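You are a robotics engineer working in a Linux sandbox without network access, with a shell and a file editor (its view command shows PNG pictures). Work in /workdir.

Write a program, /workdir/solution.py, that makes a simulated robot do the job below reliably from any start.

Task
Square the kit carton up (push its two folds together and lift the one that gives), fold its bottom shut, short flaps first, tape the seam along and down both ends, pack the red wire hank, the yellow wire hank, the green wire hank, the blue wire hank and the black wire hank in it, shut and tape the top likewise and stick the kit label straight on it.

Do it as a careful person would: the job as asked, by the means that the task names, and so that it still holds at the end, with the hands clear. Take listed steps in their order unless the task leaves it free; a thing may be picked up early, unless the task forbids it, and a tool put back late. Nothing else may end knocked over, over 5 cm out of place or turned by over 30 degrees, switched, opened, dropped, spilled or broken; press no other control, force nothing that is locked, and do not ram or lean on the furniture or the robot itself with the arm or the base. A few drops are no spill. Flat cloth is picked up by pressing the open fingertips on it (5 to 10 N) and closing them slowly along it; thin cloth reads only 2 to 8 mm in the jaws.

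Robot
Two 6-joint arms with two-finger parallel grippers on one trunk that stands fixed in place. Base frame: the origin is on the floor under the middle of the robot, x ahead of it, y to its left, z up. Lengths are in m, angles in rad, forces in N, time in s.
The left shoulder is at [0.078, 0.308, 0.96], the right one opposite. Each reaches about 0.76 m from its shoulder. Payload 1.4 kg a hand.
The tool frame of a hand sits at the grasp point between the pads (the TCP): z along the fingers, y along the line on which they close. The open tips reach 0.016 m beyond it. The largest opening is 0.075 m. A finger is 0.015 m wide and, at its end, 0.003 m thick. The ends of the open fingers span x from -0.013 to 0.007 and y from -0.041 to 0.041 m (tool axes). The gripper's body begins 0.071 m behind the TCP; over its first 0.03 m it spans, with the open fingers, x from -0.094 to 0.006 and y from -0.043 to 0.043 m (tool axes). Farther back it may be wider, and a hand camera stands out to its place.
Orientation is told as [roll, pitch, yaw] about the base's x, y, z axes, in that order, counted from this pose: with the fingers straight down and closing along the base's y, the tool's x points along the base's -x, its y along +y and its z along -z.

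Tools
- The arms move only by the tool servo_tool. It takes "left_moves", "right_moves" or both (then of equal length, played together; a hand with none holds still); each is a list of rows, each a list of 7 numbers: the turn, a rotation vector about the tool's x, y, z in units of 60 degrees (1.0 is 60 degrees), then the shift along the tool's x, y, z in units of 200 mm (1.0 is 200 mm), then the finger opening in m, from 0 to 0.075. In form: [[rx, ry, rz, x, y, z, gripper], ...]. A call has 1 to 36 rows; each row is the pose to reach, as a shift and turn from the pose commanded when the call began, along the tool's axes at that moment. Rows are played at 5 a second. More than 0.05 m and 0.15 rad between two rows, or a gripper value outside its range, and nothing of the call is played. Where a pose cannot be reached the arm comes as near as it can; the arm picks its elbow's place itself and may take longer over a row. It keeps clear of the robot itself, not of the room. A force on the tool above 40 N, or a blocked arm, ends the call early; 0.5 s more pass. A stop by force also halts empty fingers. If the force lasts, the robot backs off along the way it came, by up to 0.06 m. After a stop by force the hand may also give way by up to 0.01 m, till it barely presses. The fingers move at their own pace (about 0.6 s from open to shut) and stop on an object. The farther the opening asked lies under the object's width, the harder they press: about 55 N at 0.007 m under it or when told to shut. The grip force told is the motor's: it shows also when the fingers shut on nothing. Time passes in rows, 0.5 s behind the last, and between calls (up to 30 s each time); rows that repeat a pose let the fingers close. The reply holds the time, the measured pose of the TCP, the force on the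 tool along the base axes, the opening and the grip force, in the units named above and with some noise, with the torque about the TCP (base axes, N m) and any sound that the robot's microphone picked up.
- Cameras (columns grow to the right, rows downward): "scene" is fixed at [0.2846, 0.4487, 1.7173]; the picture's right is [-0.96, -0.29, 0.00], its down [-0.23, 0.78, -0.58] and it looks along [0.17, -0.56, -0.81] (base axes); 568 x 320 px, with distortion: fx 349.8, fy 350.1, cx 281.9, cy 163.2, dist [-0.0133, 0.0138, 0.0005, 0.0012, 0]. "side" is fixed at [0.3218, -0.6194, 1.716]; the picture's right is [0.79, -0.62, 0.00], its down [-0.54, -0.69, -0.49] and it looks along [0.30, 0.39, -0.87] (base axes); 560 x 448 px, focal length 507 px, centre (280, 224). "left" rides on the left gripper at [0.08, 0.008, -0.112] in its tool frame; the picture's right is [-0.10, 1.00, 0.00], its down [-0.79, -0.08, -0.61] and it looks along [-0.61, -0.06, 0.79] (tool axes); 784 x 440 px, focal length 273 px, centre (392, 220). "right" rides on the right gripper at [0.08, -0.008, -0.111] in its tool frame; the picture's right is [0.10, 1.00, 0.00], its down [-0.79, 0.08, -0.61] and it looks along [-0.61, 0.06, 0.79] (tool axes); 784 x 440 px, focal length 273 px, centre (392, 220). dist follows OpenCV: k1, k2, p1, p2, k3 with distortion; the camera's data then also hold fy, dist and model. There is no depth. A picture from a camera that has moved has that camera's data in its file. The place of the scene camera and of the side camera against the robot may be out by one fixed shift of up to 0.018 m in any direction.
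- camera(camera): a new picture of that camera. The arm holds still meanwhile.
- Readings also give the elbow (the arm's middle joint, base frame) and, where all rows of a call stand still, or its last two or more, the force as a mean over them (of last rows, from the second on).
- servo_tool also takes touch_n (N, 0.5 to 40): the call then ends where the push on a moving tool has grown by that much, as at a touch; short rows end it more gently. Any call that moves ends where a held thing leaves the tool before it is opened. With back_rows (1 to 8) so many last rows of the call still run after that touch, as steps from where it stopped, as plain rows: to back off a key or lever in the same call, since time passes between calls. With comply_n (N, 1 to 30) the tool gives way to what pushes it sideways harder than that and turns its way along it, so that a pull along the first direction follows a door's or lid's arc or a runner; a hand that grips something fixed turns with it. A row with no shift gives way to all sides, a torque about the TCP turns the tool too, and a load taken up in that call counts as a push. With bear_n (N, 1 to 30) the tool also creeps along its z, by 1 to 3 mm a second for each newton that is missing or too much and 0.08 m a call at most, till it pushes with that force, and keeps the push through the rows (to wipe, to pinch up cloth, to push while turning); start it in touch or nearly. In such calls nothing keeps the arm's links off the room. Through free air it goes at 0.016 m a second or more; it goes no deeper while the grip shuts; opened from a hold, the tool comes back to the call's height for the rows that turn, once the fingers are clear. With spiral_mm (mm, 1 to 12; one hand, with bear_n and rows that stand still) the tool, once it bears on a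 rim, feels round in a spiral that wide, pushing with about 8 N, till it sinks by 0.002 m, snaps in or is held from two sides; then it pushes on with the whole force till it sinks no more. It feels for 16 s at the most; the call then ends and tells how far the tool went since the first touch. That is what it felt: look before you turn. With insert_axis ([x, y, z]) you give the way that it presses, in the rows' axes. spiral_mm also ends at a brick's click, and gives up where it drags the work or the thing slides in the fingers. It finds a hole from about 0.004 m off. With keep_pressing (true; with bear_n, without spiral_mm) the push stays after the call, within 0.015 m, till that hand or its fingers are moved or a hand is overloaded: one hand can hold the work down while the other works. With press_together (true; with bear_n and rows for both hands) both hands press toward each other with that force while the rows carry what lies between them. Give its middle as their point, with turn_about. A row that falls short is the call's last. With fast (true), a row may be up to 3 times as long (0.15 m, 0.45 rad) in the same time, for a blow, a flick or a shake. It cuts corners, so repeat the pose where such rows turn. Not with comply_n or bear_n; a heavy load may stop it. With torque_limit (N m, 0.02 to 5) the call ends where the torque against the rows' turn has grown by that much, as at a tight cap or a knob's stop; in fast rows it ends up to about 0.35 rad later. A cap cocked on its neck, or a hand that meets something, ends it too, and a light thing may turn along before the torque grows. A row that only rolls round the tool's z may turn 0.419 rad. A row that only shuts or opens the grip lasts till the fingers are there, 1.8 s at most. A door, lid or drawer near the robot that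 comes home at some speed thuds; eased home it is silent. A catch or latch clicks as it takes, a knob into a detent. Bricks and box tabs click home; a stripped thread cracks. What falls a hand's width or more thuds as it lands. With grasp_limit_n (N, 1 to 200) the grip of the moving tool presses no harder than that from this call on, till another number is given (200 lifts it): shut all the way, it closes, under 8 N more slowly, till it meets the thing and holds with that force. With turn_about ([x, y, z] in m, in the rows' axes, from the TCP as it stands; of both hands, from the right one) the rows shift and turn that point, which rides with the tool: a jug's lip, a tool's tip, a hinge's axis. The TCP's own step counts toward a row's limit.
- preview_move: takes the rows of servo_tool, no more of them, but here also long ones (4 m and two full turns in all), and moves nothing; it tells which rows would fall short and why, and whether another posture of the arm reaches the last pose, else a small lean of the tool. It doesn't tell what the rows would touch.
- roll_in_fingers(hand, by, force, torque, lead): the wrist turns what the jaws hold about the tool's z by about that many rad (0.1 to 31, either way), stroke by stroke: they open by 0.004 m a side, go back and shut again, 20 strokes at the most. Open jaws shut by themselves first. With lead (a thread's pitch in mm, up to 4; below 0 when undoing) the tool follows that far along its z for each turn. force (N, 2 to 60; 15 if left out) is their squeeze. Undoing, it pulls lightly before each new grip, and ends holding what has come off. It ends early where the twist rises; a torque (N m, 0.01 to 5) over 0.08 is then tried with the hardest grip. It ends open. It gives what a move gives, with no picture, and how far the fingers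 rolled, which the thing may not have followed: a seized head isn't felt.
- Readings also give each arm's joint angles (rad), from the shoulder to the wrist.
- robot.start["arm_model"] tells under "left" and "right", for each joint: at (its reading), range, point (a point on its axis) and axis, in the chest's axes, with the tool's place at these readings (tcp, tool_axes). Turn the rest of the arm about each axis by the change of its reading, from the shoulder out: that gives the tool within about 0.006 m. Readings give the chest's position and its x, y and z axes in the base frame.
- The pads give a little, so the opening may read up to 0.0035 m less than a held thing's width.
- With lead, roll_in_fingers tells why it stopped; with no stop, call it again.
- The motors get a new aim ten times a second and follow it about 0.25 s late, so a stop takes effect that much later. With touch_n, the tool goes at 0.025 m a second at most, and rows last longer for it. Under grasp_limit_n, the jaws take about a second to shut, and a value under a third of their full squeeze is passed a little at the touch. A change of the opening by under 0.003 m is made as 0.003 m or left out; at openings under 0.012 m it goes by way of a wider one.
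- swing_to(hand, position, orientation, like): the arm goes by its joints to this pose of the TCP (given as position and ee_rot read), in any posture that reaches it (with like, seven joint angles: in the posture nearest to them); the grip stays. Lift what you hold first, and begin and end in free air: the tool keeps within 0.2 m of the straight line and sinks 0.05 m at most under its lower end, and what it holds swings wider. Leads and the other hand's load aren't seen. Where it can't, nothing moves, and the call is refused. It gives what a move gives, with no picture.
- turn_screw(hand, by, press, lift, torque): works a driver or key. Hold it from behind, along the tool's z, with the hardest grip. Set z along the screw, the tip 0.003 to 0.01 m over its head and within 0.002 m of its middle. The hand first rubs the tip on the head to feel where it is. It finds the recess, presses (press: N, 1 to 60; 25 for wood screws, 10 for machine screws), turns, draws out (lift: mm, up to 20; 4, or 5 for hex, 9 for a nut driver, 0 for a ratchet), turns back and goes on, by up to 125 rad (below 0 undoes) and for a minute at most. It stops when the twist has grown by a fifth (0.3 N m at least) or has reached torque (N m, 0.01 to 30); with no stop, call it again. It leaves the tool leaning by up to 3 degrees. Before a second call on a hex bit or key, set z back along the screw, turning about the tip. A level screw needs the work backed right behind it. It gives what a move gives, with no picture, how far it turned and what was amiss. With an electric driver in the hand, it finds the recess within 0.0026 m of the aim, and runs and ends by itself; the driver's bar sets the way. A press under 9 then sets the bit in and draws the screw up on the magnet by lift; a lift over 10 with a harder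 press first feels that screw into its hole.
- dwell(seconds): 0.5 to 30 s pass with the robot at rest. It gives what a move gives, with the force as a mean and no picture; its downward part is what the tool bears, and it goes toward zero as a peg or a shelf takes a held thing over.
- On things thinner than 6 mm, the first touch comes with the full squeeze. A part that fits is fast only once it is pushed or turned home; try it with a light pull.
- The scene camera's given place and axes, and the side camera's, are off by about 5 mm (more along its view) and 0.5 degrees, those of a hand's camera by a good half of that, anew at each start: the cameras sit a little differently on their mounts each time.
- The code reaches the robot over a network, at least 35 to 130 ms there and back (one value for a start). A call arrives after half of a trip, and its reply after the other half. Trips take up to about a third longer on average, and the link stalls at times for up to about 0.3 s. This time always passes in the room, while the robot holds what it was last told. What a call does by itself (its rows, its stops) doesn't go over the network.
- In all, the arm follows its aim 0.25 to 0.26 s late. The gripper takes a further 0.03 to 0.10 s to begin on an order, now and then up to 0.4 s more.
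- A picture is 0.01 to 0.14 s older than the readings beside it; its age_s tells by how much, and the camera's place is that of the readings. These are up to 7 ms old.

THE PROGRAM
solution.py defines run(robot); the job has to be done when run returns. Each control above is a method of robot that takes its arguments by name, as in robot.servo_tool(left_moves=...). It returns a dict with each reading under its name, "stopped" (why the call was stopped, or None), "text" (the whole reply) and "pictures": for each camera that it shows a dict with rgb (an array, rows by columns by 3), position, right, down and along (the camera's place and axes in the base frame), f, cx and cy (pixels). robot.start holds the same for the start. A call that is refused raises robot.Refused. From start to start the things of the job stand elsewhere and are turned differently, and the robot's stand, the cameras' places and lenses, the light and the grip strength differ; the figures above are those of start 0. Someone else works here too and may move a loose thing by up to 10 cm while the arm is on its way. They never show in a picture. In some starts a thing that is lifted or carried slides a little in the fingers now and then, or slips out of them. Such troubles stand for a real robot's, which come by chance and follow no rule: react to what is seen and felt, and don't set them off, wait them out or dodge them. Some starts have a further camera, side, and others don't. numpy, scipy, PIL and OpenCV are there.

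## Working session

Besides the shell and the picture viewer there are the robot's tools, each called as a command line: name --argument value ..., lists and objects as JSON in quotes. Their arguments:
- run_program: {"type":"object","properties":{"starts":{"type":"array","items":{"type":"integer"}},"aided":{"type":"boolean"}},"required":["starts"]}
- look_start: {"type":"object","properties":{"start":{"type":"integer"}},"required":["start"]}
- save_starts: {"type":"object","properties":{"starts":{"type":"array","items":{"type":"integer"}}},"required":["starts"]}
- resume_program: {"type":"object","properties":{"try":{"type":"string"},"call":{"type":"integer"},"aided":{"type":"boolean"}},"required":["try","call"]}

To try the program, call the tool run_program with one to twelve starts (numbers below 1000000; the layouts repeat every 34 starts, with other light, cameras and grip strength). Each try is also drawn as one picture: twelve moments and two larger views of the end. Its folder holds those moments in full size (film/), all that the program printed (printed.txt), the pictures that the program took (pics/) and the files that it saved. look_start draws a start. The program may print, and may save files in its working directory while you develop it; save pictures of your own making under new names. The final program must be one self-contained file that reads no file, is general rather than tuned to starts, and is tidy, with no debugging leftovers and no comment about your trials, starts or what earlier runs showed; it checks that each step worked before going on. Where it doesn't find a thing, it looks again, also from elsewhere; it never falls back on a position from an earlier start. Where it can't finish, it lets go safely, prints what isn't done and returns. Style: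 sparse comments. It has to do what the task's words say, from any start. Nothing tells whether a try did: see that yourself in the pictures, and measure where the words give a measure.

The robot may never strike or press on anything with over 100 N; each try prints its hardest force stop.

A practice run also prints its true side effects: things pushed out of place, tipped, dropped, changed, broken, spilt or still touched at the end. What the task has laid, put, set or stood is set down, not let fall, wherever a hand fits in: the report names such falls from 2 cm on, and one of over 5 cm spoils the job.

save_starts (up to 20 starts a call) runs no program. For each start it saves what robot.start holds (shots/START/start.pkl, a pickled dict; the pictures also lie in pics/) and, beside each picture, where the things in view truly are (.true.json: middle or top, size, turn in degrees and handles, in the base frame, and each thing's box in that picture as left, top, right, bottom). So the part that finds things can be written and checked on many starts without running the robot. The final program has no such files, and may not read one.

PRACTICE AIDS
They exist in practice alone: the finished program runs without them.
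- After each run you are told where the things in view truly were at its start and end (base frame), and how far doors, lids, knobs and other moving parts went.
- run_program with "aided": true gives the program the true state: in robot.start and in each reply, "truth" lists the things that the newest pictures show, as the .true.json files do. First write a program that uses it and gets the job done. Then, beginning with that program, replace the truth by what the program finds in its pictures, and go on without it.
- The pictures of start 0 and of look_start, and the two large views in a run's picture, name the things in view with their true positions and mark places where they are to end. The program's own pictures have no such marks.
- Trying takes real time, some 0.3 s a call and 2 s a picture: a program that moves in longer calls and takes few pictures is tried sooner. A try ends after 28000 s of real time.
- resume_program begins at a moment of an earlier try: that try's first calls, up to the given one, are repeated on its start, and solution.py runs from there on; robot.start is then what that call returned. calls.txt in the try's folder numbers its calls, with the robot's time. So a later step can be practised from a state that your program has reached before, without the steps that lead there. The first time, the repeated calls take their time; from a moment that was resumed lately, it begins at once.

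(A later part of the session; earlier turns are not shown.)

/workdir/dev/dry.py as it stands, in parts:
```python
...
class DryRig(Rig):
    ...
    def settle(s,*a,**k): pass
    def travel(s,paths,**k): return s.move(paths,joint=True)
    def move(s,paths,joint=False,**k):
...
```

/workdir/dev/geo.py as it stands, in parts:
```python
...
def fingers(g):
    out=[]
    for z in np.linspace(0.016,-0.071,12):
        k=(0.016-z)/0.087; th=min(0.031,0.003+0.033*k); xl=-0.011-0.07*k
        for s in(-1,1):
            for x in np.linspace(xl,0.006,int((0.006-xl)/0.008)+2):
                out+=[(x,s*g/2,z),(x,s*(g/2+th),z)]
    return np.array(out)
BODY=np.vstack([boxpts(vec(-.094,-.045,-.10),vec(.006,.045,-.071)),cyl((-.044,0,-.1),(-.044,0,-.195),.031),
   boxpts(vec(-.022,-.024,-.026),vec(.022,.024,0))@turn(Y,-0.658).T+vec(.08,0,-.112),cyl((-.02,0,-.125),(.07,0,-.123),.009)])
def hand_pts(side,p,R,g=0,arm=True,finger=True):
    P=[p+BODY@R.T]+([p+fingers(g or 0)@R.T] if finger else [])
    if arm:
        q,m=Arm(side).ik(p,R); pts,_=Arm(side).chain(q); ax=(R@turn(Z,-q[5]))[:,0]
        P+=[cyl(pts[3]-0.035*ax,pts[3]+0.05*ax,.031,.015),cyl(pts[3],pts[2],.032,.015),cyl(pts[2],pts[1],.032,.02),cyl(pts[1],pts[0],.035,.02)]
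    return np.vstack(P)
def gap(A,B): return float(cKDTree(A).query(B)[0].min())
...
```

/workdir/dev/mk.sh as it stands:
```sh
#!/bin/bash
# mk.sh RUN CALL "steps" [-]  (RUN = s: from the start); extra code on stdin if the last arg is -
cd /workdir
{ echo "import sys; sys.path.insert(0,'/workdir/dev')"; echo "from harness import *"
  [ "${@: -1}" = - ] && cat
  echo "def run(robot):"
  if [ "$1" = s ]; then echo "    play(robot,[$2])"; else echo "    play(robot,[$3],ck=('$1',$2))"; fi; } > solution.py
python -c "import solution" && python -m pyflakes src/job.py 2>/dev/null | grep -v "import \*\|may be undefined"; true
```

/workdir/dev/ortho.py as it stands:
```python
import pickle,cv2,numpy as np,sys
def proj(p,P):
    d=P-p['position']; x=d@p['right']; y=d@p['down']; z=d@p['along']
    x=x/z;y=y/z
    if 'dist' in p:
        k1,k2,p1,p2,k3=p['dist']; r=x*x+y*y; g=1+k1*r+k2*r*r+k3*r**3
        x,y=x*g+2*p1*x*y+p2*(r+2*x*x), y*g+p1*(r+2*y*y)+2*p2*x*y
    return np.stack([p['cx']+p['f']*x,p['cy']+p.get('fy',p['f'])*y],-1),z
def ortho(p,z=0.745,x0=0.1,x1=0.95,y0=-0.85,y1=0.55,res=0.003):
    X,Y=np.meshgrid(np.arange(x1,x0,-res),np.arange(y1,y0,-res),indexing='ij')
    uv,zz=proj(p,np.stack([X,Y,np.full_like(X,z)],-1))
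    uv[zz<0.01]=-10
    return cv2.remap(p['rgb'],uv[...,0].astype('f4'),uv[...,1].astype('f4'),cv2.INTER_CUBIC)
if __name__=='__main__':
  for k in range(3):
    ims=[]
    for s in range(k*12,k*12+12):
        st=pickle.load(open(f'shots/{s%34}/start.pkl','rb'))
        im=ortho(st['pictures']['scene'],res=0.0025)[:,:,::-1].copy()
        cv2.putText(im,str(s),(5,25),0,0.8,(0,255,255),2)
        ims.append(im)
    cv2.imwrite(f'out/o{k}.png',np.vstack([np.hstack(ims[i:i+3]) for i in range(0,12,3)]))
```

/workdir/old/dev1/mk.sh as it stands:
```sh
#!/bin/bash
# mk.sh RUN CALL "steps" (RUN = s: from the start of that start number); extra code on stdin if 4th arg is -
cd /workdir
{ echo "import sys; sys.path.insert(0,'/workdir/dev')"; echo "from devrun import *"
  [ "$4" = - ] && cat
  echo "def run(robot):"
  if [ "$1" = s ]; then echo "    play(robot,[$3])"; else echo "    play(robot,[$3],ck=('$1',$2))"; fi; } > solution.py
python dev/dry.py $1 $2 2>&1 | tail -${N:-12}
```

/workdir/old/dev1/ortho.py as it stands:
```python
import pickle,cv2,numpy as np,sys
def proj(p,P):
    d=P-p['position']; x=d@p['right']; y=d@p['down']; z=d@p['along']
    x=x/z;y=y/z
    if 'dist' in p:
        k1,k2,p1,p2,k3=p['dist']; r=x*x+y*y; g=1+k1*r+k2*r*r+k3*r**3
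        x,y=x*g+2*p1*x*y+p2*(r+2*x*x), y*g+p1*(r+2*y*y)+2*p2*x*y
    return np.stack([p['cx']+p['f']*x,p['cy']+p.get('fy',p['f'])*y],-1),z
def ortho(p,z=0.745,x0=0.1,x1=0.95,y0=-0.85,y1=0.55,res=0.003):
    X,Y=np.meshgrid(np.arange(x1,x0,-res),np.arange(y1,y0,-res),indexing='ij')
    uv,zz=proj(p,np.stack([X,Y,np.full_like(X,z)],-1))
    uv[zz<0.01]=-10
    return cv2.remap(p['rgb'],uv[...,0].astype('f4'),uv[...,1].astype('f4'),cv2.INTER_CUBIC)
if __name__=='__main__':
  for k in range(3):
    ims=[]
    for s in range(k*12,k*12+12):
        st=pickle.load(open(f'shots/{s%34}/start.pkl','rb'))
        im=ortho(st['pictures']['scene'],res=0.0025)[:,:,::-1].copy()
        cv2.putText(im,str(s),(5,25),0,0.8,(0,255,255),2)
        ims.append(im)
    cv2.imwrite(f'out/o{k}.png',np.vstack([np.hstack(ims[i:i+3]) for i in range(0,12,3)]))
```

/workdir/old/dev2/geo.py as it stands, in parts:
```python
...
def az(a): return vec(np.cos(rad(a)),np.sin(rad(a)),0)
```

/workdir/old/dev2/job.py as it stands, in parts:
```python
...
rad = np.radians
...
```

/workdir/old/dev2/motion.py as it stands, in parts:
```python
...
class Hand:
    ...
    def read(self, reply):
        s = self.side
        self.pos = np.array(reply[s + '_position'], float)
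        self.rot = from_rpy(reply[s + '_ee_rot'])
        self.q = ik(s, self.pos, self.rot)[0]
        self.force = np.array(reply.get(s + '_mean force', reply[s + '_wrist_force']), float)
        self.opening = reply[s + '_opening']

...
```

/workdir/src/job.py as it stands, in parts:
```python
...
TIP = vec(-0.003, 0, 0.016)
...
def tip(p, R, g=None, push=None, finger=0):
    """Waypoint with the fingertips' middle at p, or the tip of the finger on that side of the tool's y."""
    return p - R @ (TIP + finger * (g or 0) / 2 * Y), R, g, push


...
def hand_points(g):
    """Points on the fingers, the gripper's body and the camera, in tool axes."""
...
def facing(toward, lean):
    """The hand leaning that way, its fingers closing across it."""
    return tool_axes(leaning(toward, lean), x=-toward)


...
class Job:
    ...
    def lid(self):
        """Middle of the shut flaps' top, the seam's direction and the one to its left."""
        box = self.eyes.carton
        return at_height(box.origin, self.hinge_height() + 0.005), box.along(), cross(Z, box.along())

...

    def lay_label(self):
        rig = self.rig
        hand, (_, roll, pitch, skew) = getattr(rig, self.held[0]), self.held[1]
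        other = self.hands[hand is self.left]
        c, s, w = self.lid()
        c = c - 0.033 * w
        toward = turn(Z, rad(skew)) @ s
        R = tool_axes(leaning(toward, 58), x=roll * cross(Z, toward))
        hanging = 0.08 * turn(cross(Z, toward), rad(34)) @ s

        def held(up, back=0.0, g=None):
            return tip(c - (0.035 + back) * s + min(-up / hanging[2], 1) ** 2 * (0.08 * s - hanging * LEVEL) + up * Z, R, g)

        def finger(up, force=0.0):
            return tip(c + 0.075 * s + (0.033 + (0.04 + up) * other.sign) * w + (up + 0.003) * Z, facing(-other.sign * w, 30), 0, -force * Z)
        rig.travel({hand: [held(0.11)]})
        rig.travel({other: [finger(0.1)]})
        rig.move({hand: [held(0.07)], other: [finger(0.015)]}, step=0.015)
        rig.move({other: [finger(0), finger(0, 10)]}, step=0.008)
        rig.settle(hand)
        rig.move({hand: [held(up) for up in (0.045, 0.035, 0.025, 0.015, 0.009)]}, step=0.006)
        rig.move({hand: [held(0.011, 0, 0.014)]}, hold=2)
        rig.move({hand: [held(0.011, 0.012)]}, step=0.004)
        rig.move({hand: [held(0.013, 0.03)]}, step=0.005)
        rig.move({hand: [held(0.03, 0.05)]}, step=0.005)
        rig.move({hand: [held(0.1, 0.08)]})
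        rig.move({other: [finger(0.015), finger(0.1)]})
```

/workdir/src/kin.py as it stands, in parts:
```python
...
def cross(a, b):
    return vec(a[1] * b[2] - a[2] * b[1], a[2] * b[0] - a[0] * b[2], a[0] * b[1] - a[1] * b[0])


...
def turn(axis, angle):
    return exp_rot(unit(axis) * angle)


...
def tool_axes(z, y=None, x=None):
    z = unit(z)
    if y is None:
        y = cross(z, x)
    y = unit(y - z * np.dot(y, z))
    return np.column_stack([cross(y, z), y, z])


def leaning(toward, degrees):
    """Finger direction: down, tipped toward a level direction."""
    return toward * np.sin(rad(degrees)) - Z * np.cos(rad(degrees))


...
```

```bash
cd /workdir; sed -n 280,540p src/see.py; cat dev/harness.py; cat dev/lg.sh
```

```text
            def misses(x):
                corners = np.vstack(self.parts(guess + x * spread))
                return np.concatenate([edge_misses(corners, *e) for e in edges]) / 2
            x, errors = fit(misses, (self.state - guess) / spread, 0.15 * reach + 0.2)
            self.state = guess + x * spread
        self.support = int((errors < 0.75).sum())
        return self

    def misfit(self, views):
        """The shares of background within the outline and of its own colour just outside."""
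        within, around = np.ones(2), np.ones(2)
        for view in views:
            canvas = np.zeros(view.bright.shape, 'u1')
            for part in self.parts(self.state):
                cv2.fillConvexPoly(canvas, cv2.convexHull(np.clip(view.project(part).round(), -3e4, 3e4).astype('i4')), 1)
            own, behind = self.masks(view)
            inner = morph(canvas, cv2.MORPH_ERODE, 2)
            ring = morph(canvas, cv2.MORPH_DILATE, 6) & ~morph(canvas, cv2.MORPH_DILATE, 2)
            within += behind[inner].sum(), own[inner].sum()
            around += own[ring].sum(), behind[ring].sum()
        return within[0] / within.sum(), around[0] / around.sum()


def between(corners, marks):
    a, b = corners[marks[:, 0].astype(int)], corners[marks[:, 1].astype(int)]
    return a + (b - a) * marks[:, 2:3]


def edge_misses(corners, view, marks, found):
    return ((view.project(between(corners, marks)) - found) * marks[:, 3:]).sum(1)


class Carton(Model):
    """Beyond its pose, the state holds the angle at the folds and those of the short and long flaps that point up."""
    RESTS = {'lying': np.eye(3), 'inverted': turn(X, -np.pi / 2), 'upright': turn(X, np.pi / 2), 'on end': turn(Y, np.pi / 2)}

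    def __init__(self, rest, middle, angle, walls=90, short=0, long=0, sealed=False, give=(8, 8, 8)):
        super().__init__(*middle[:2], angle, *rad([walls, short, long, short, long]))
        self.rest, self.sealed, self.spread = rest, sealed, rad([*give, *give[1:]])

    def shape(self, angles):
        walls = X * np.cos(angles[0]) + Z * np.sin(angles[0])
        inward = cross(Y, walls)
        lift = BOARD / 2 * np.cos(angles[0]) ** 2 * Z
        panels = [(-WIDE / 2 * walls - lift, X, Z), (-LONG / 2 * X + lift, walls, inward),
                  (WIDE / 2 * walls + lift, X, -Z), (LONG / 2 * X - lift, walls, -inward)]
        parts = []
        for k, (middle, along, inward) in enumerate(panels):
            width, hinge = (WIDE, HIGH / 2 - BOARD) if k % 2 else (LONG, HIGH / 2)
            parts.append(brick(middle, (width / 2, hinge, BOARD / 2), np.array([along, Y, inward])))
            for end in (-1, 1):
                angle = angles[(2, 1, 4, 3)[k]] if (end < 0) == (self.rest == 'inverted') else np.pi / 2 * self.sealed
                out = end * Y * np.cos(angle) + inward * np.sin(angle)
                parts.append(brick(middle + end * hinge * Y + FLAP / 2 * out, (width / 2 - 0.002, FLAP / 2, BOARD / 2),
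                                   np.array([along, out, cross(along, out)])))
        parts = np.array(parts) @ self.RESTS[self.rest].T
        return parts - parts[..., 2].min() * Z

    def blocks(self):
        corners = self.shape(self.state[3:]).reshape(-1, 3)
        return [block(self.origin, TABLE + corners[:, 2].max(), self.along(), np.abs(corners[:, :2]).max(0))]


class Gun(Model):
    """The tape gun on its side: the red core of its roll, at the origin, and its red handle."""
    colour = 'red'

    def shape(self, _):
        core = np.array([0.037 * az(a) + 0.054 * Z for a in np.arange(20) * np.pi / 10])
        return core, brick(vec(-0.125, -0.025, 0.03), (0.063, 0.01, 0.015))

    def blocks(self):
        return [block(self.origin + self.axes @ middle, TABLE + 0.058, self.along(), half, radius) for middle, half, radius in
                ((0 * X, (0, 0), 0.056), (vec(-0.035, -0.025, 0), (0.155, 0.012), 0), (vec(0.09, -0.045, 0), (0.02, 0.02), 0.012))]


class Label(Model):
    colour, height = 'white', LABEL_Z

    def shape(self, _):
        return [brick((self.height - TABLE) * Z, (0.045, 0.028, 0.0002))]

    def masks(self, view):
        own = morph(view.masks['white'], cv2.MORPH_CLOSE, 2)
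        return own, ~own & (view.bright > 0.15)

    def blocks(self):
        return [block(self.origin + 0.038 * self.axes[:, 0], LABEL_Z, self.along(), (0.06, 0.06)),
                block(self.origin, LABEL_Z, self.along(), (0.045, 0.028))]


def votes(views, mask, z):
    """For each cell of the level z: how many views show that colour there."""
    return sum(view.shows(mask, GRID + z * Z).astype('f4') for view in views)


def peak(values):
    return GRID[np.unravel_index(np.argmax(values), values.shape)]


def near(p, radius):
    return np.linalg.norm((GRID - p)[..., :2], axis=-1) < radius


def agreed(points, radius):
    """Indices of the largest group of points that lie together."""
    gaps = np.array([[norm(a - b) for a in points] for b in points])
    return np.flatnonzero(gaps[np.argmax(np.exp(-(gaps / radius) ** 2).sum(1))] < 1.5 * radius)


class Eyes:
    def __init__(self, rig):
        self.rig = rig
        self.fixed = [name for name in rig.robot.start['pictures'] if name not in SIDES]
        self.fix = {name: np.zeros(15 if name in SIDES else 6) for name in [*SIDES, *self.fixed]}
        self.tint, self.hanks = {}, {}
        self.carton = self.gun = self.label = None
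        self.front, self.side, self.back = 0, 1, 1

    def shoot(self, name):
        lag = BACKLASH * np.sign(getattr(self.rig, name).slack) if name in SIDES else 0
        return name, self.rig.call('camera', camera=name)['pictures'][name], lag

    def view(self, name, picture, lag):
        return View(name, picture, self.tint.get(name), lag).place(self.fix[name])

    def look(self, *names):
        return [self.view(*self.shoot(name)) for name in names]

    def sight_hanks(self, views, radius):
        sightings = []
        for colour in COLOURS:
            found = [(view, colour, uv, p) for view in views for uv, p in view.hanks(colour)]
            if found:
                found = [found[i] for i in agreed([f[3] for f in found], radius)]
                weights = [(view.f[0] / norm(p - view.at)) ** 2 for view, _, _, p in found]
                self.hanks[colour] = np.average([f[3] for f in found], 0, weights)
                sightings += [f[:3] for f in found]
        return sightings

    def adjust(self, views, sightings, models, reach):
        """Fit the cameras' mounts, the joints' offsets and the things' places to all views at once."""
        blocks = [(HAND_SPREAD if name in SIDES else FIXED_SPREAD, 0 * fix, fix) for name, fix in self.fix.items()]
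        blocks += [(vec(0.1, 0.1, 0.002), at_height(p, HANK_Z), p) for p in self.hanks.values()]
        blocks += [(np.r_[0.1, 0.1, 1, m.spread], m.state.copy(), m.state) for m in models]
        fringe = np.full(len(self.fix), 0.5)
        blocks += [(0 * fringe + 0.4, fringe.copy(), fringe)]
        spread, prior, now = (np.concatenate(column) for column in zip(*blocks))
        edges = [[(view, *m.outline(view, reach)) for view in views] for m in models]
        placed = {}

        def misses(x):
            for (_, _, values), new in zip(blocks, np.split(prior + x * spread, np.cumsum([len(b[0]) for b in blocks]))):
                values[:] = new
            for view in views:
                if not np.array_equal(placed.get(view), self.fix[view.name]):
                    placed[view] = self.fix[view.name].copy()
                    view.place(placed[view])
            pixels = [view.project(self.hanks[colour]) - uv for view, colour, uv in sightings]
            for m, seen in zip(models, edges):
                corners, inset = np.vstack(m.parts(m.state)), dict(zip(self.fix, fringe))
                pixels += [0.4 * (edge_misses(corners, *e) - inset[e[0].name]) for e in seen]
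            return np.concatenate(pixels) / 0.6
        return float(np.percentile(fit(misses, (now - prior) / spread, 0.5 * reach + 0.5)[1], 85))

    def find_flat(self, views):
        start = peak(blur(votes(views, 'card', TABLE + 0.008) - votes(views, 'tape', TABLE + 0.008), 14))
        return Carton('lying', start, 0, walls=2, give=(0.5, 0.1, 0.1)).search(views, rad([0, 45, 90, 135]))

    def face_flat(self, views, flat):
        """Of the upper layer's two panels the short one lies at the low fold; a slot parts their flaps."""
        def slot(offset):
            spots = np.array([[(offset + a, side * b, 0.009) for side in (-1, 1) for b in np.linspace(0.052, 0.104, 9)]
                              for a in np.linspace(-0.012, 0.012, 25)]) @ flat.axes.T + flat.origin
            depths = []
            for view in views:
                uv = view.project(spots)
                values = view.sample(view.bright, uv)
                clear = view.sample(view.masks['card'], uv)[[0, -1]].all(0) & view.inside(uv).all(0)
                if clear.sum() > 4:
                    profile = values[:, clear].mean(1)
                    depths.append(1 - profile.min() / np.median(profile))
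            return np.mean(depths) if depths else 0
        if slot(0.03) > slot(-0.03):
            flat.state[2] += np.pi
        flat.state[2] = wrap(flat.state[2])

    def find_gun(self, views):
        start = peak(blur(votes(views, 'tape', TABLE + 0.045), 9))
        return Gun(*start[:2], 0).search(views, rad(np.arange(0, 360, 45)), 0.02).refine(views)

    def find_label(self, views):
        slate, white = votes(views, 'slate', LABEL_Z), votes(views, 'white', LABEL_Z)
        feeder = peak(blur(slate, 8))
        start = peak((blur(white, 4) - blur(white, 12)) * near(feeder, 0.11))
        label = Label(*start[:2], heading(feeder - start)).search(views, rad([0, -40, 40]), 0.012).refine(views)
        if label.axes[:, 0] @ (feeder - label.origin) < 0:
            label.state[2] += np.pi
        return label

    def fixtures(self):
        return self.gun.blocks() + self.label.blocks() + [block(vec(self.back + 0.1, -0.25), TABLE + 0.1, X, (0.1, 0.3))]

    def blocks(self, but=None):
        hanks = [block(p, TABLE + 0.026, radius=0.026) for colour, p in self.hanks.items() if colour != but]
        return hanks + self.carton.blocks() + self.fixtures()

    def map_table(self, views):
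        """Its front and left edges, and how far it is free behind the carton."""
        free = sum(view.plain().astype(int) for view in views) >= 4
        xs, ys = GRID[:, 0, 0], GRID[0, :, 1]
        self.front = np.percentile(xs[free[:, (ys > -0.4) & (ys < 0.2)].argmax(0)], 25) - 0.018
        self.side = np.percentile(ys[::-1][free[(xs > self.front + 0.03) & (xs < 0.6), ::-1].argmax(1)], 75) + 0.018
        room = clearance(GRID + TABLE * Z, self.blocks())
        taken = morph(~free & (room > 0.05), cv2.MORPH_OPEN, 2) & (GRID[..., 0] > self.front + 0.25)
        taken[-1] = True
        self.back = np.percentile(xs[taken[:, (ys > -0.3) & (ys < -0.05)].argmax(0)], 10) + 0.015

    def see_carton(self, guess, cameras, turns=(0,)):
        """Fit the carton as it is expected; True if the pictures bear that out."""
        views = self.look(*cameras)
        self.carton = guess.search(views, turns).refine(views)
        self.misfit = guess.misfit(views)
        print('carton', guess.rest, guess.state[:2].round(3), np.degrees(guess.state[2:]).round(), guess.support, np.round(self.misfit, 2))
        return guess.support > 25 and max(self.misfit) < 0.2

    def see_hank(self, colour, cameras):
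        for name in cameras:
            found = [p for uv, p in self.look(name)[0].hanks(colour) if p[0] > self.front and p[1] < self.side]
            if found:
                self.hanks[colour] = min(found, key=lambda p: norm(p - self.hanks.get(colour, p)))
                return True
        return False

    def survey(self, shots):
        """Calibrate cameras and arms on the things that lie about, and map the table."""
        self.tint = {}
        tints = [(shot[0], self.view(*shot).tint) for shot in shots]
        self.tint = {name: np.median([t for n, t in tints if n == name], 0) for name in self.fix}
        views = [self.view(*shot) for shot in shots]
        self.adjust(views, self.sight_hanks(views, 0.05), [], 16)
        sightings = self.sight_hanks(views, 0.02)
        self.carton = self.find_flat(views)
        self.adjust(views, sightings, [self.carton], 12)
        self.face_flat(views, self.carton)
        self.adjust(views, sightings, [self.carton], 5)
        self.gun, self.label = self.find_gun(views), self.find_label(views)
        error = self.adjust(views, sightings, [self.carton, self.gun, self.label], 3)
        for hand in self.rig.hands:
            hand.calibrate(self.fix[hand.side][6:].copy())
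        self.map_table(views)
        return error
"""Development only: logging, checkpoints."""
import sys; sys.path[:0]=['/workdir/src','/workdir/dev']
import pickle,time,os,glob,json,re,traceback
from job import *
import see,motion,job as jobmod
np.set_printoptions(precision=3,suppress=True,linewidth=200)
STD={'stopped','text','time_s','chest position','chest axes','truth','pictures','taken'}
def short(n): return ''.join(w[0] for w in n.replace('kit carton ','').replace('back','Kack').split()).upper()
def truth_line(tr):
    out=[];ang=[]
    for t in tr or []:
        if t['name']=='kit carton': out.append(f"C{t['centre']} yaw{t.get('yaw')} tilt{t.get('tilt')}")
        elif 'now' in t: ang.append(f"{short(t['name'])}={t['now']:.0f}") if abs(t['now'])>=0.5 and short(t['name']) not in('KW',) else 0
    return ' '.join(out+sorted(ang))
def tidy(o): return re.sub(r'(?<=\S) +(?=[\d\]-])',' ',o).replace('[ ','[')
def where():
    fs=[f for f in traceback.extract_stack() if f.filename.endswith(('job.py','solution.py'))]
    return f'{fs[-1].name}:{fs[-1].lineno}' if fs else ''
class LogRig(Rig):
    def __init__(s,robot):
        super().__init__(robot); s.n=0; s.was={}; s.truth=robot.start.get('truth'); s.f=open('replies.pkl','wb'); s.seen=list(s.truth or [])
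    def call(s,name,**k):
        s.n+=1
        try: r=super().call(name,**k)
        except s.robot.Refused as e:
            print(f'#{s.n} {name} REFUSED',e); raise
        pickle.dump((s.n,name,k,{a:b for a,b in r.items() if a!='pictures'},{h.side:dict(vars(h)) for h in s.hands}),s.f); s.f.flush()
        if r.get('truth'):
            s.truth=r['truth']; s.seen=[t for t in s.seen if t['name'] not in [u['name'] for u in s.truth]]+s.truth
        if name=='camera':
            p=r['pictures'][k['camera']]
            cv2.imwrite(f"c{s.n:03d}_{k['camera']}.jpg",p['rgb'][:,:,::-1],[1,97])
            pickle.dump({a:b for a,b in p.items() if a!='rgb'},open(f"c{s.n:03d}_{k['camera']}.pkl",'wb'))
            o=f"#{s.n} cam {k['camera']}"
        else: o=f"#{s.n} t{r.get('time_s')} {where()} "+('' if name=='servo_tool' else name)
        for H in s.hands:
            h=H.side
            if (h+'_moves' in k or k.get('hand')==h or name=='dwell') and h+'_position' in r:
                o+=f" {h[0].upper()}{H.pos} F{H.force.round()} o{H.opening} e{((H.pos-H.p)*1000).round().astype(int)}{np.degrees(log_rot(H.rot@H.R.T)).round().astype(int)}"
        ex={a:b for a,b in r.items() if a not in STD and not a.startswith(('left_','right_')) and 'joints allow' not in a and a!='stops so far'}
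        if r.get('stopped'): o+=f" STOP {r['stopped']}"
        if ex: o+=f" {ex}"
        tl=truth_line(r.get('truth'))
        cur=dict(re.findall(r'([A-Z]+)=(-?\d+)',tl)); head=re.match(r'C\[.*?tilt\S+',tl); cur['C']=head[0] if head else s.was.get('C','')
        num=lambda t:vec(*map(float,re.findall(r'-?\d+\.?\d*',t)))
        new={k:v for k,v in cur.items() if v and (k not in s.was or np.abs((num(v)-num(s.was[k]))*((1e3,1e3,1e3,1,1) if k=='C' else 1)).max()>1.5)}
        if new: o+='  | '+' '.join(v if k=='C' else f'{k}={v}' for k,v in new.items()); s.was.update(new)
        print(tidy(o),flush=True); return r
def T(rig,name): return [t for t in rig.truth or [] if name in t['name']]
class Keep(pickle.Pickler):
    def persistent_id(s,o): return 'rig' if isinstance(o,Rig) else 'eyes' if isinstance(o,Eyes) else o.side if isinstance(o,Hand) else None
def save(job):
    rig=job.rig
    Keep(open(f'ck{rig.n}.pkl','wb')).dump((rig.n,rig.heard,[vars(h) for h in rig.hands],{k:v for k,v in vars(job.eyes).items() if k!='views'},vars(job))); print('CHECKPOINT',rig.n)
def restore(job,ck):
    rig=job.rig
    class Take(pickle.Unpickler):
        def persistent_load(s,k): return {'rig':rig,'eyes':job.eyes,'left':rig.left,'right':rig.right}[k]
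    rig.n,rig.heard,hands,eyes,own=Take(open(sorted(glob.glob(f'/workdir/runs/{ck[0]}*/ck{ck[1]}.pkl'))[0],'rb')).load()
    for h,d in zip(rig.hands,hands): vars(h).update(d)
    vars(job.eyes).update(eyes); vars(job).update(own)
def _print(*a,**k): builtins.print(*[round(float(x),3) if isinstance(x,float) else x for x in a],**k)
import builtins; see.print=jobmod.print=_print
def play(robot,steps,ck=None,make=LogRig):
    if make is LogRig: sys.stdout=open('log.txt','w',buffering=1)
    job=Job(make(robot))
    if ck: restore(job,ck)
    for st in steps:
        name,*args=st if isinstance(st,tuple) else (st,); print('==',getattr(name,'__name__',name),*args)
        try: (name(job,*args) if callable(name) else getattr(job,name)(*args))
        except Exception as e:
            print(traceback.format_exc()[-900:]); print('FAILED',repr(e),file=sys.__stdout__); break
        save(job)
    return job
def report(job):
    E=job.eyes; th=job.rig.seen; o=''
    HK=[vec(*t['centre']) for t in th if 'hank' in t['name']]
    if HK: o+='hk '+' '.join(f"{c[:3]}{min(((p-h)[:2]*1000 for h in HK),key=norm).round().astype(int)}" for c,p in E.hanks.items())
    for t in th:
        a=rad(t.get('yaw',0)); u=az(a)
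        if t['name']=='kit carton' and E.carton.rest=='lying': m,p=E.carton,vec(*t['centre'])+.0715*u
        elif 'gun' in t['name']: m,p=E.gun,vec(*t['centre'])+.0345*u+.008*cross(Z,u)
        elif t['name']=='kit label': m,p,a=E.label,vec(*t['centre']),a+np.pi/2
        else: continue
        o+=f" {type(m).__name__}{(((m.state[:3]-p)@turn(Z,a))[:2]*1000).round().astype(int)}{np.degrees(wrap(m.state[2]-a)):.1f}"
    print(tidy(o))
def snap(job,*cams):
    for c in cams or ('left','right','scene'): job.rig.call('camera',camera=c)
def watch(job,where_,*cams):
    """take pictures after every move made in the named functions"""
    rig=job.rig; old=rig.play
    def play_(plans,**k):
        ok=old(plans,**k)
        if where().split(':')[0] in where_: snap(job,*cams)
        return ok
    rig.play=play_
def ends(job):
    """look at both end walls"""
    rig,L,R=job.rig,job.left,job.right; c,s,w=job.lid()
    rig.travel({R:[(c-.17*s-.04*w+.12*Z,facing(s,10),OPEN),(c-.17*s-.03*w-.01*Z,facing(s,10),OPEN)],
                L:[(L.p+.05*Z,None,None),(c+.15*s+.1*w+.05*Z,tool_axes(leaning(L.arm.outward(c+.15*s+.1*w),30),x=unit(w+.7*s)),OPEN)]})
    snap(job,'right','left')
    rig.travel({R:[(c-.17*s-.04*w+.12*Z,None,None)],L:[(L.p+.08*Z,None,None)]})
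#!/bin/bash
cd /workdir; d=$(ls -d runs/${2:-}* | tail -1); echo $d; cat $d/log.txt | sed 's/ o0.0 / /g; s/{.stops so far.*//; s/STOP stopped in row/STOP/; s/\([^0-9]\)0\.\([0-9]\)/\1.\2/g; s/\. / /g; s/\.\]/]/g; s/the force on the tool passed its limit/force/; s/the arm was blocked.*/blocked/' | sed "s/ o.02[12][0-9]*//; s/ {.stopped in.*|/ |/" | grep -v "cam [a-z]*$\|CHECKP" | cut -c1-${1:-190} | head -${H:-70}
```

```bash
cd /workdir; python - <<'E'
s=open('src/job.py').read()
i=s.index("    def lay_label(self):")
s=s[:i]+'''    def lay_label(self):
        rig = self.rig
        hand, (_, roll, pitch, skew) = getattr(rig, self.held[0]), self.held[1]
        other = self.hands[hand is self.left]
        c, s, w = self.lid()
        c = c - 0.033 * w
        toward = turn(Z, rad(skew)) @ s
        for slope in rad(np.arange(28, 50, 2)):
            R = turn(w, slope) @ tool_axes(toward, x=roll * cross(Z, toward))
            if ((hand_points(0.014)[42:] - TIP) @ R[2]).min() > 0:
                break
        print('slope', np.degrees(slope))
        hanging = 0.08 * turn(w, slope + 0.03) @ s

        def held(up, back=0.0, g=None):
            return tip(c - (0.035 + back) * s + min(-up / hanging[2], 1) ** 2 * (0.08 * s - hanging * LEVEL) + up * Z, R, g)

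        def finger(up, along=0.03, force=0.0):
            return tip(c + along * s + (up + 0.003) * Z, facing(-other.sign * w, 30), 0, -force * Z)
        rig.travel({hand: [held(0.11)]})
        rig.travel({other: [finger(0.1, 0.08)]})
        rig.move({hand: [held(0.07)], other: [finger(0.04, 0.07)]}, step=0.015)
        rig.settle(hand, other)
        rig.move({hand: [held(up) for up in (0.05, 0.04, 0.03, 0.02, 0.014)]}, step=0.006)
        rig.move({other: [finger(0.02), finger(0), finger(0, force=10)]}, step=0.008)
        rig.move({hand: [held(0.014, 0, 0.014)]}, hold=2)
        rig.move({hand: [held(0.014, 0.012)]}, step=0.004)
        rig.move({hand: [held(0.016, 0.03)]}, step=0.005)
        rig.move({hand: [held(0.03, 0.05)]}, step=0.005)
        rig.move({hand: [held(0.1, 0.08)]})
        rig.move({other: [finger(0.015), finger(0.1)]})
'''
open('src/job.py','w').write(s)
E
dev/mk.sh 078_start3 466 "(watch,'lay_label','left'),'lay_label',snap"
```

```text
(no output)
```

resume_program --try "078_start3" --call 466 --aided true

```text
start 3: the program ran to its end; ended at 744 s after 6 calls; force stops 0; side effects: kit label is still touched; picture: runs/083_start3/film.png
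truly, at the start (base frame, m): kit carton middle [0.485, -0.277, 0.742], turned -57.0 degrees; wire hank middle [0.402, -0.073, 0.753], turned -22.0 degrees; kit carton inside top [0.452, -0.298, 0.813], turned -57.0 degrees; wire hank middle [0.43, 0.107, 0.753], turned -36.0 degrees; wire hank middle [0.642, 0.151, 0.753], turned 54.0 degrees; wire hank middle [0.525, 0.229, 0.753], turned 86.0 degrees; wire hank middle [0.505, 0.007, 0.753], turned 0.0 degrees; kit label middle [0.631, -0.012, 0.815], turned -65.0 degrees; kit carton left bottom flap middle [0.404, -0.294, 0.748], turned to 0.0 degrees (shut 90.0, open 0.0); kit carton left wall middle [0.469, -0.252, 0.748], turned to 2.0 degrees (shut 90.0, open 0.0); kit carton front bottom flap middle [0.417, -0.321, 0.742], turned to 0.0 degrees (shut 90.0, open 0.0); kit carton left top flap middle [0.533, -0.209, 0.748], turned to 0.0 degrees (shut 90.0, open 0.0); kit carton front top flap middle [0.553, -0.232, 0.742], turned to 0.0 degrees (shut 90.0, open 0.0); kit carton back bottom flap middle [0.494, -0.438, 0.751], turned to 0.0 degrees (shut 90.0, open 0.0); kit carton back wall middle [0.562, -0.394, 0.751], turned to 178.0 degrees (shut 90.0, open 0.0); kit carton back top flap middle [0.63, -0.349, 0.751], turned to 0.0 degrees (shut 90.0, open 0.0)
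truly, at the end (base frame, m): kit carton middle [0.457, -0.202, 0.787], turned -165.0 degrees; kit label middle [0.467, -0.163, 0.872], turned -73.0 degrees; kit carton left top flap middle [0.504, -0.113, 0.829], turned to 90.0 degrees (shut 90.0, open 0.0); kit carton front top flap middle [0.448, -0.167, 0.833], turned to 90.3 degrees (shut 90.0, open 0.0); kit carton right top flap middle [0.377, -0.15, 0.829], turned to 90.0 degrees (shut 90.0, open 0.0); kit carton back top flap middle [0.433, -0.096, 0.833], turned to 89.8 degrees (shut 90.0, open 0.0); kit carton left wall middle [0.539, -0.105, 0.787], turned to 91.6 degrees (shut 90.0, open 0.0); kit carton right wall middle [0.342, -0.158, 0.788], turned to 91.6 degrees (shut 90.0, open 0.0); kit carton back wall middle [0.423, -0.062, 0.788], turned to 88.4 degrees (shut 90.0, open 0.0); label feeder middle [0.666, 0.003, 0.777], turned -65.0 degrees; carton leaflet middle [0.915, -0.281, 0.873], turned -76.0 degrees
truly, parts that move: kit carton left bottom flap turns from 90 (shut) to 0 (open) degrees: 0 at the start, 0 to 0 on the way, 0 at the end; kit carton left wall turns from 90 (shut) to 0 (open) degrees: 2 at the start, 2 to 91.6 on the way, 91.6 at the end; kit carton front bottom flap turns from 90 (shut) to 0 (open) degrees: 0 at the start, 0 to 0 on the way, 0 at the end; kit carton left top flap turns from 90 (shut) to 0 (open) degrees: 0 at the start, 0 to 90 on the way, 90 at the end; kit carton front top flap turns from 90 (shut) to 0 (open) degrees: 0 at the start, 0 to 90.3 on the way, 90.3 at the end; kit carton back bottom flap turns from 90 (shut) to 0 (open) degrees: 0 at the start, 0 to 89.9 on the way, 89.9 at the end; kit carton back wall turns from 90 (shut) to 0 (open) degrees: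 178 at the start, 88.4 to 178 on the way, 88.4 at the end; kit carton back top flap turns from 90 (shut) to 0 (open) degrees: 0 at the start, 0 to 89.8 on the way, 89.8 at the end
FAILED Refused('it found no way there; nothing moved')
```

```bash
cd /workdir; dev/lg.sh; cat dev/geo.py
```

```text
runs/083_start3
== watch lay_label left
== lay_label
slope 48.0
#467 t738.6 lay_label:599  R[.431 -.165 .955] F[7 7 -1] o.0003 e[-1 0 -2][0 0 0]  | FTF=90 KBF=90 KTF=90 LTF=90 LW=92 RTF=90 RW=92 C[.457, -.202, .787] yaw-165.0 tilt90
#469 t742.1 lay_label:600  L[.522 -.134 .941] F[-14 12 -3] e[-2 0 -11][1 1 0]
#471 t743.9 lay_label:601  L[.516 -.136 .889] F[-8 9 -0] e[2 0 -2][0 -1 0] R[.431 -.164 .916] F[0 0 4] o.0003 e[-1 0 -1][-1 0 0] {'left hand out of reach, approached as far as the arm can': 
#472 swing_to REFUSED it found no way there; nothing moved
e 130, in move
    return self.play(plans, **options)
           ~~~~~~~~~^^^^^^^^^^^^^^^^^^
  File "/workdir/dev/harness.py", line 93, in play_
    ok=old(plans,**k)
  File "/workdir/src/motion.py", line 99, in play
    self.swing(h, h.pos, h.rot)
    ~~~~~~~~~~^^^^^^^^^^^^^^^^^
  File "/workdir/src/motion.py", line 173, in swing
    reply = self.call('swing_to', hand=hand.side, position=position.tolist(), orientation=to_rpy(axes).tolist())
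  File "/workdir/dev/harness.py", line 24, in call
    try: r=super().call(name,**k)
           ~~~~~~~~~~~~^^^^^^^^^^
  File "/workdir/src/motion.py", line 66, in call
    reply = getattr(self.robot, name)(**args)
           ~~~~~~~~~~~~^^
Refused: it found no way there; nothing moved

"""Development only: rough shapes for clearance checks and drawings."""
from harness import *
from scipy.spatial import cKDTree
import cv2
def boxpts(lo,hi,d=0.008):
    g=[np.linspace(a,b,max(2,int((b-a)/d)+2)) for a,b in zip(lo,hi)]
    P=np.stack(np.meshgrid(*g,indexing='ij'),-1).reshape(-1,3)
    return P[((np.abs(P-lo)<1e-9)|(np.abs(P-hi)<1e-9)).any(1)]
def cyl(a,b,r,d=0.01):
    a,b=np.array(a,float),np.array(b,float); R=tool_axes(b-a,y=vec(.3,.5,.81))
    ang=np.linspace(0,6.283,max(6,int(6.283*r/d)),endpoint=False)
    ring=(R[:,:2]@np.array([np.cos(ang),np.sin(ang)])).T
    return np.vstack([a+(b-a)*t+r*ring for t in np.linspace(0,1,int(norm(b-a)/d)+2)]+[e+r*k*ring for e in(a,b) for k in(.1,.55)])
def fingers(g):
    out=[]
    for z in np.linspace(0.016,-0.071,12):
        k=(0.016-z)/0.087; th=min(0.031,0.003+0.033*k); xl=-0.011-0.07*k
        for s in(-1,1):
            for x in np.linspace(xl,0.006,int((0.006-xl)/0.008)+2):
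                out+=[(x,s*g/2,z),(x,s*(g/2+th),z)]
    return np.array(out)
BODY=np.vstack([boxpts(vec(-.094,-.045,-.10),vec(.006,.045,-.071)),cyl((-.044,0,-.1),(-.044,0,-.195),.031),
   boxpts(vec(-.022,-.024,-.026),vec(.022,.024,0))@turn(Y,-0.658).T+vec(.08,0,-.112),cyl((-.02,0,-.125),(.07,0,-.123),.009)])
def hand_pts(side,p,R,g=0,arm=True,finger=True):
    P=[p+BODY@R.T]+([p+fingers(g or 0)@R.T] if finger else [])
    if arm:
        q,m=Arm(side).ik(p,R); pts,_=Arm(side).chain(q); ax=(R@turn(Z,-q[5]))[:,0]
        P+=[cyl(pts[3]-0.035*ax,pts[3]+0.05*ax,.031,.015),cyl(pts[3],pts[2],.032,.015),cyl(pts[2],pts[1],.032,.02),cyl(pts[1],pts[0],.035,.02)]
    return np.vstack(P)
def gap(A,B): return float(cKDTree(A).query(B)[0].min())
def quad(a,u,v,d=0.008):
    return np.array([a+u*i+v*j for i in np.linspace(0,1,int(norm(u)/d)+2) for j in np.linspace(0,1,int(norm(v)/d)+2)])
def carton_pts(c,s,short=(0,0),long=(0,0),depth=0.16,up=Z,walls=True):
    w=np.cross(up,s); P=[]
    for e,a,b in zip((-1,1),short,long):
        if walls: P+=[quad(c+e*.1*s-.07*w,.14*w,-depth*up),quad(c+e*.07*w-.1*s,.2*s,-depth*up)]
        if a is not None: P.append(quad(c+e*.1*s-.068*w,.136*w,.07*(up*np.cos(rad(a))-e*s*np.sin(rad(a)))))
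        if b is not None: P.append(quad(c+e*.07*w-.098*s,.196*s,.07*(up*np.cos(rad(b))-e*w*np.sin(rad(b)))))
    return np.vstack(P)
def draw(rows,c,s=X,size=380,span=0.62,name='/workdir/out/g.png'):
    """rows: list of lists of point sets; three views each"""
    w=np.cross(Z,s); cols=[(60,120,190),(220,80,0),(0,0,220),(0,150,0),(120,120,120),(200,0,200)]; out=[]
    for sets in rows:
        ims=[]
        for a,b in((-Y,X),(s,Z),(-w,Z)):
            im=np.full((size,size,3),255,'u1')
            for P,col in zip(sets,cols):
                uv=np.c_[(P-c)@a,-(P-c)@b]/span*size+size/2
                for x,y in uv.astype(int): cv2.circle(im,(x,y),1,col,-1)
            if b is Z: yy=int((c[2]-TABLE)/span*size+size/2); cv2.line(im,(0,yy),(size,yy),(0,0,0))
            cv2.rectangle(im,(0,0),(size-1,size-1),(0,0,0)); ims.append(im)
        out.append(np.vstack(ims))
    cv2.imwrite(name,np.hstack(out))
```

```bash
cd /workdir; grep "#471" runs/083_start3/log.txt | cut -c180-600; cat > dev/t34.py <<'E'
from geo import *
c=vec(.44,-.133,.836); s=az(rad(15)); w=cross(Z,s); c=c-.033*w
for roll,skew in ((-1,-30),(1,-30),(-1,0),(1,0),(-1,30),(1,30)):
    toward=turn(Z,rad(skew))@s
    o=[]
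    for slope in (25,30,35,40,45):
        R=turn(w,rad(slope))@tool_axes(toward,x=roll*cross(Z,toward))
        P=np.vstack([BODY,fingers(.014)[len(fingers(0))//2:]])-TIP
        p=tip(c-.035*s+.014*Z,R)[0]
        m=Arm('right').ik(p,R)[1]
        A=hand_pts('right',p,R,0.014)
        gs=[]
        for al,Rl in ((.03,facing(-w,30)),(.03,tool_axes(leaning(-w,45),x=-s)),(.03,tool_axes(leaning(-w,30),x=s))):
            pl=tip(c+al*s+.003*Z,Rl)[0]
            gs.append((round(gap(A,hand_pts('left',pl,Rl))*1000),round(Arm('left').ik(pl,Rl)[1],2)))
        o.append(f"{slope}: low {(P@R[2]).min()*1000:.0f} m{m:.2f} {gs}")
    print(roll,skew,*o,sep='\n   ')
E
cd dev; python t34.py | sed 's/np.float64//g'
```

```text
ched as far as the arm can': 'row 5 (row 5: the arm would meet the other arm; short by 0.008 m and 0.035 rad)'}
-1
   -30
   25: low -28 m0.54 [(38, (-0.12)), (1, (0.36)), (2, (0.06))]
   30: low -24 m0.58 [(36, (-0.12)), (2, (0.36)), (1, (0.06))]
   35: low -20 m0.62 [(33, (-0.12)), (2, (0.36)), (1, (0.06))]
   40: low -15 m0.66 [(30, (-0.12)), (1, (0.36)), (1, (0.06))]
   45: low -11 m0.71 [(26, (-0.12)), (1, (0.36)), (1, (0.06))]
1
   -30
   25: low -11 m0.25 [(43, (-0.12)), (23, (0.36)), (12, (0.06))]
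   30: low -4 m0.22 [(43, (-0.12)), (16, (0.36)), (6, (0.06))]
   35: low 1 m0.20 [(41, (-0.12)), (9, (0.36)), (1, (0.06))]
   40: low 6 m0.18 [(37, (-0.12)), (6, (0.36)), (1, (0.06))]
   45: low 12 m0.17 [(32, (-0.12)), (4, (0.36)), (1, (0.06))]
-1
   0
   25: low -5 m0.20 [(47, (-0.12)), (12, (0.36)), (13, (0.06))]
   30: low 1 m0.25 [(46, (-0.12)), (5, (0.36)), (8, (0.06))]
   35: low 6 m0.31 [(43, (-0.12)), (3, (0.36)), (4, (0.06))]
   40: low 12 m0.38 [(39, (-0.12)), (2, (0.36)), (2, (0.06))]
   45: low 17 m0.46 [(35, (-0.12)), (1, (0.36)), (2, (0.06))]
1
   0
   25: low -4 m0.15 [(46, (-0.12)), (43, (0.36)), (28, (0.06))]
   30: low 2 m0.20 [(46, (-0.12)), (36, (0.36)), (22, (0.06))]
   35: low 8 m0.26 [(45, (-0.12)), (29, (0.36)), (16, (0.06))]
   40: low 15 m0.34 [(45, (-0.12)), (23, (0.36)), (10, (0.06))]
   45: low 21 m0.42 [(42, (-0.12)), (18, (0.36)), (4, (0.06))]
-1
   30
   25: low -11 m0.18 [(46, (-0.12)), (49, (0.36)), (30, (0.06))]
   30: low -5 m0.22 [(46, (-0.12)), (49, (0.36)), (26, (0.06))]
   35: low -0 m0.29 [(46, (-0.12)), (48, (0.36)), (20, (0.06))]
   40: low 4 m0.36 [(45, (-0.12)), (45, (0.36)), (13, (0.06))]
   45: low 9 m0.40 [(45, (-0.12)), (43, (0.36)), (7, (0.06))]
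1
   30
   25: low -28 m0.41 [(46, (-0.12)), (50, (0.36)), (30, (0.06))]
   30: low -24 m0.45 [(46, (-0.12)), (49, (0.36)), (30, (0.06))]
   35: low -20 m0.50 [(46, (-0.12)), (48, (0.36)), (29, (0.06))]
   40: low -15 m0.56 [(46, (-0.12)), (48, (0.36)), (28, (0.06))]
   45: low -11 m0.63 [(45, (-0.12)), (47, (0.36)), (27, (0.06))]
```

```bash
cd /workdir; python - <<'E'
s=open('src/job.py').read()
i=s.index("    def lay_label(self):")
s=s[:i]+'''    def lay_label(self):
        rig = self.rig
        hand, (_, roll, pitch, skew) = getattr(rig, self.held[0]), self.held[1]
        c, s, w = self.lid()
        c = c - 0.033 * w
        toward = turn(Z, rad(skew)) @ s
        level = tool_axes(toward, x=roll * cross(Z, toward))

        def held(up, slope, back=0.0, g=0.0, force=0.0):
            hanging = 0.08 * turn(w, rad(slope + 2)) @ s
            ahead = min(-up / hanging[2], 1) ** 2 * (0.08 * s - hanging * LEVEL) - (0.035 + back) * s
            return tip(c + ahead + up * Z, turn(w, rad(slope)) @ level, g, -force * Z, -roll)
        rig.travel({hand: [held(0.11, 40)]})
        rig.move({hand: [held(0.07, 40)]}, step=0.015)
        rig.settle(hand)
        rig.move({hand: [held(up, 40) for up in (0.05, 0.04, 0.03)] + [held(0.02, 44)]}, step=0.006)
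        rig.move({hand: [held(0.01, 52)]}, step=0.006)
        rig.move({hand: [held(0.01, 52, 0, 0.016), held(0.004, 70, 0, 0.016)]}, step=0.003)
        rig.move({hand: [held(0.002, 75, 0, 0.016, 7)]}, step=0.003)
        rig.move({hand: [held(0.002, 75, 0.01, 0.016, 7)]}, step=0.004)
        rig.move({hand: [held(0.002, 75, 0.035, 0.016, 7)]}, step=0.004)
        rig.move({hand: [held(0.02, 70, 0.04, 0.016), held(0.08, 60, 0.06, 0.016)]}, step=0.01)
'''
open('src/job.py','w').write(s)
E
dev/mk.sh 078_start3 466 "(watch,'lay_label','left'),'lay_label',snap"
```

```text
(no output)
```

resume_program --try "078_start3" --call 466 --aided true

```text
start 3: the program ran to its end; ended at 755 s after 21 calls; force stops 0; side effects: none; picture: runs/084_start3/film.png
truly, at the start (base frame, m): kit carton middle [0.485, -0.277, 0.742], turned -57.0 degrees; wire hank middle [0.402, -0.073, 0.753], turned -22.0 degrees; kit carton inside top [0.452, -0.298, 0.813], turned -57.0 degrees; wire hank middle [0.43, 0.107, 0.753], turned -36.0 degrees; wire hank middle [0.642, 0.151, 0.753], turned 54.0 degrees; wire hank middle [0.525, 0.229, 0.753], turned 86.0 degrees; wire hank middle [0.505, 0.007, 0.753], turned 0.0 degrees; kit label middle [0.631, -0.012, 0.815], turned -65.0 degrees; kit carton left bottom flap middle [0.404, -0.294, 0.748], turned to 0.0 degrees (shut 90.0, open 0.0); kit carton left wall middle [0.469, -0.252, 0.748], turned to 2.0 degrees (shut 90.0, open 0.0); kit carton front bottom flap middle [0.417, -0.321, 0.742], turned to 0.0 degrees (shut 90.0, open 0.0); kit carton left top flap middle [0.533, -0.209, 0.748], turned to 0.0 degrees (shut 90.0, open 0.0); kit carton front top flap middle [0.553, -0.232, 0.742],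 turned to 0.0 degrees (shut 90.0, open 0.0); kit carton back bottom flap middle [0.494, -0.438, 0.751], turned to 0.0 degrees (shut 90.0, open 0.0); kit carton back wall middle [0.562, -0.394, 0.751], turned to 178.0 degrees (shut 90.0, open 0.0); kit carton back top flap middle [0.63, -0.349, 0.751], turned to 0.0 degrees (shut 90.0, open 0.0)
truly, at the end (base frame, m): kit carton middle [0.433, -0.203, 0.787], turned -167.0 degrees; kit label middle [0.432, -0.171, 0.835], turned -75.0 degrees; kit carton front top flap middle [0.425, -0.168, 0.833], turned to 90.3 degrees (shut 90.0, open 0.0); kit carton right top flap middle [0.355, -0.149, 0.829], turned to 90.0 degrees (shut 90.0, open 0.0); kit carton back top flap middle [0.412, -0.097, 0.833], turned to 89.7 degrees (shut 90.0, open 0.0); kit carton left top flap middle [0.483, -0.117, 0.829], turned to 90.0 degrees (shut 90.0, open 0.0); kit carton right wall middle [0.32, -0.156, 0.788], turned to 91.6 degrees (shut 90.0, open 0.0); kit carton back wall middle [0.404, -0.062, 0.788], turned to 88.4 degrees (shut 90.0, open 0.0); kit carton left wall middle [0.518, -0.109, 0.788], turned to 91.6 degrees (shut 90.0, open 0.0); kit carton back bottom flap middle [0.412, -0.097, 0.742], turned to 89.9 degrees (shut 90.0, open 0.0); label feeder middle [0.666, 0.003, 0.777], turned -65.0 degrees
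truly, parts that move: kit carton left bottom flap turns from 90 (shut) to 0 (open) degrees: 0 at the start, 0 to 0 on the way, 0 at the end; kit carton left wall turns from 90 (shut) to 0 (open) degrees: 2 at the start, 2 to 91.6 on the way, 91.6 at the end; kit carton front bottom flap turns from 90 (shut) to 0 (open) degrees: 0 at the start, 0 to 0 on the way, 0 at the end; kit carton left top flap turns from 90 (shut) to 0 (open) degrees: 0 at the start, 0 to 90 on the way, 90 at the end; kit carton front top flap turns from 90 (shut) to 0 (open) degrees: 0 at the start, 0 to 90.3 on the way, 90.3 at the end; kit carton back bottom flap turns from 90 (shut) to 0 (open) degrees: 0 at the start, 0 to 89.9 on the way, 89.9 at the end; kit carton back wall turns from 90 (shut) to 0 (open) degrees: 178 at the start, 88.4 to 178 on the way, 88.4 at the end; kit carton back top flap turns from 90 (shut) to 0 (open) degrees: 0 at the start, 0 to 89.8 on the way, 89.7 at the end
```

```bash
cd /workdir; dev/lg.sh; python dev/crop.py 084 0.44 -0.16 0.85 0.11 4 left
```

```text
runs/084_start3
== watch lay_label left
== lay_label
#467 t738.6 lay_label:592  R[.423 -.166 .955] F[6 7 -0] o.0003 e[0 1 -1][0 0 0]  | FTF=90 KBF=90 KTF=90 LTF=90 LW=92 RTF=90 RW=92 C[.457, -.202, .787] yaw-165.0 tilt90
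#469 t740.1 lay_label:593  R[.422 -.166 .915] F[-1 2 5] o.0003 e[0 1 -1][-1 0 0]
#471 t743.1 lay_label:595  R[.408 -.172 .869] F[-5 -5 2] o.0003 e[2 -1 2][0 0 0]
#472 cam left  | C[.457, -.2, .788] yaw-165.0 tilt90
#473 t744.5 lay_label:596  R[.411 -.17 .867] F[-5 -6 4] o.0003 e[5 1 9][0 -2 0]
#475 t746.6 lay_label:597  R[.421 -.166 .859] F[-6 -5 2] o.0161 e[4 3 1][1 -1 0]  | C[.465, -.194, .787] yaw-164.0 tilt90
#477 t748.0 lay_label:598  R[.42 -.165 .854] F[-6 -5 7] o.0159 e[2 3 -1][0 0 0]
#479 t749.5 lay_label:599  R[.416 -.165 .855] F[8 5 5] o.0157 e[8 6 0][1 -1 0]
#481 t751.8 lay_label:600  R[.396 -.169 .855] F[9 4 4] o.0157 e[12 9 0][3 -2 0]  | C[.444, -.199, .787] yaw-165.0 tilt90
#483 t754.6 lay_label:601  R[.402 -.169 .934] F[0 -1 -5] o.0163 e[5 5 1][1 -1 0]  | C[.433, -.203, .787] yaw-167.0 tilt90
== snap
```

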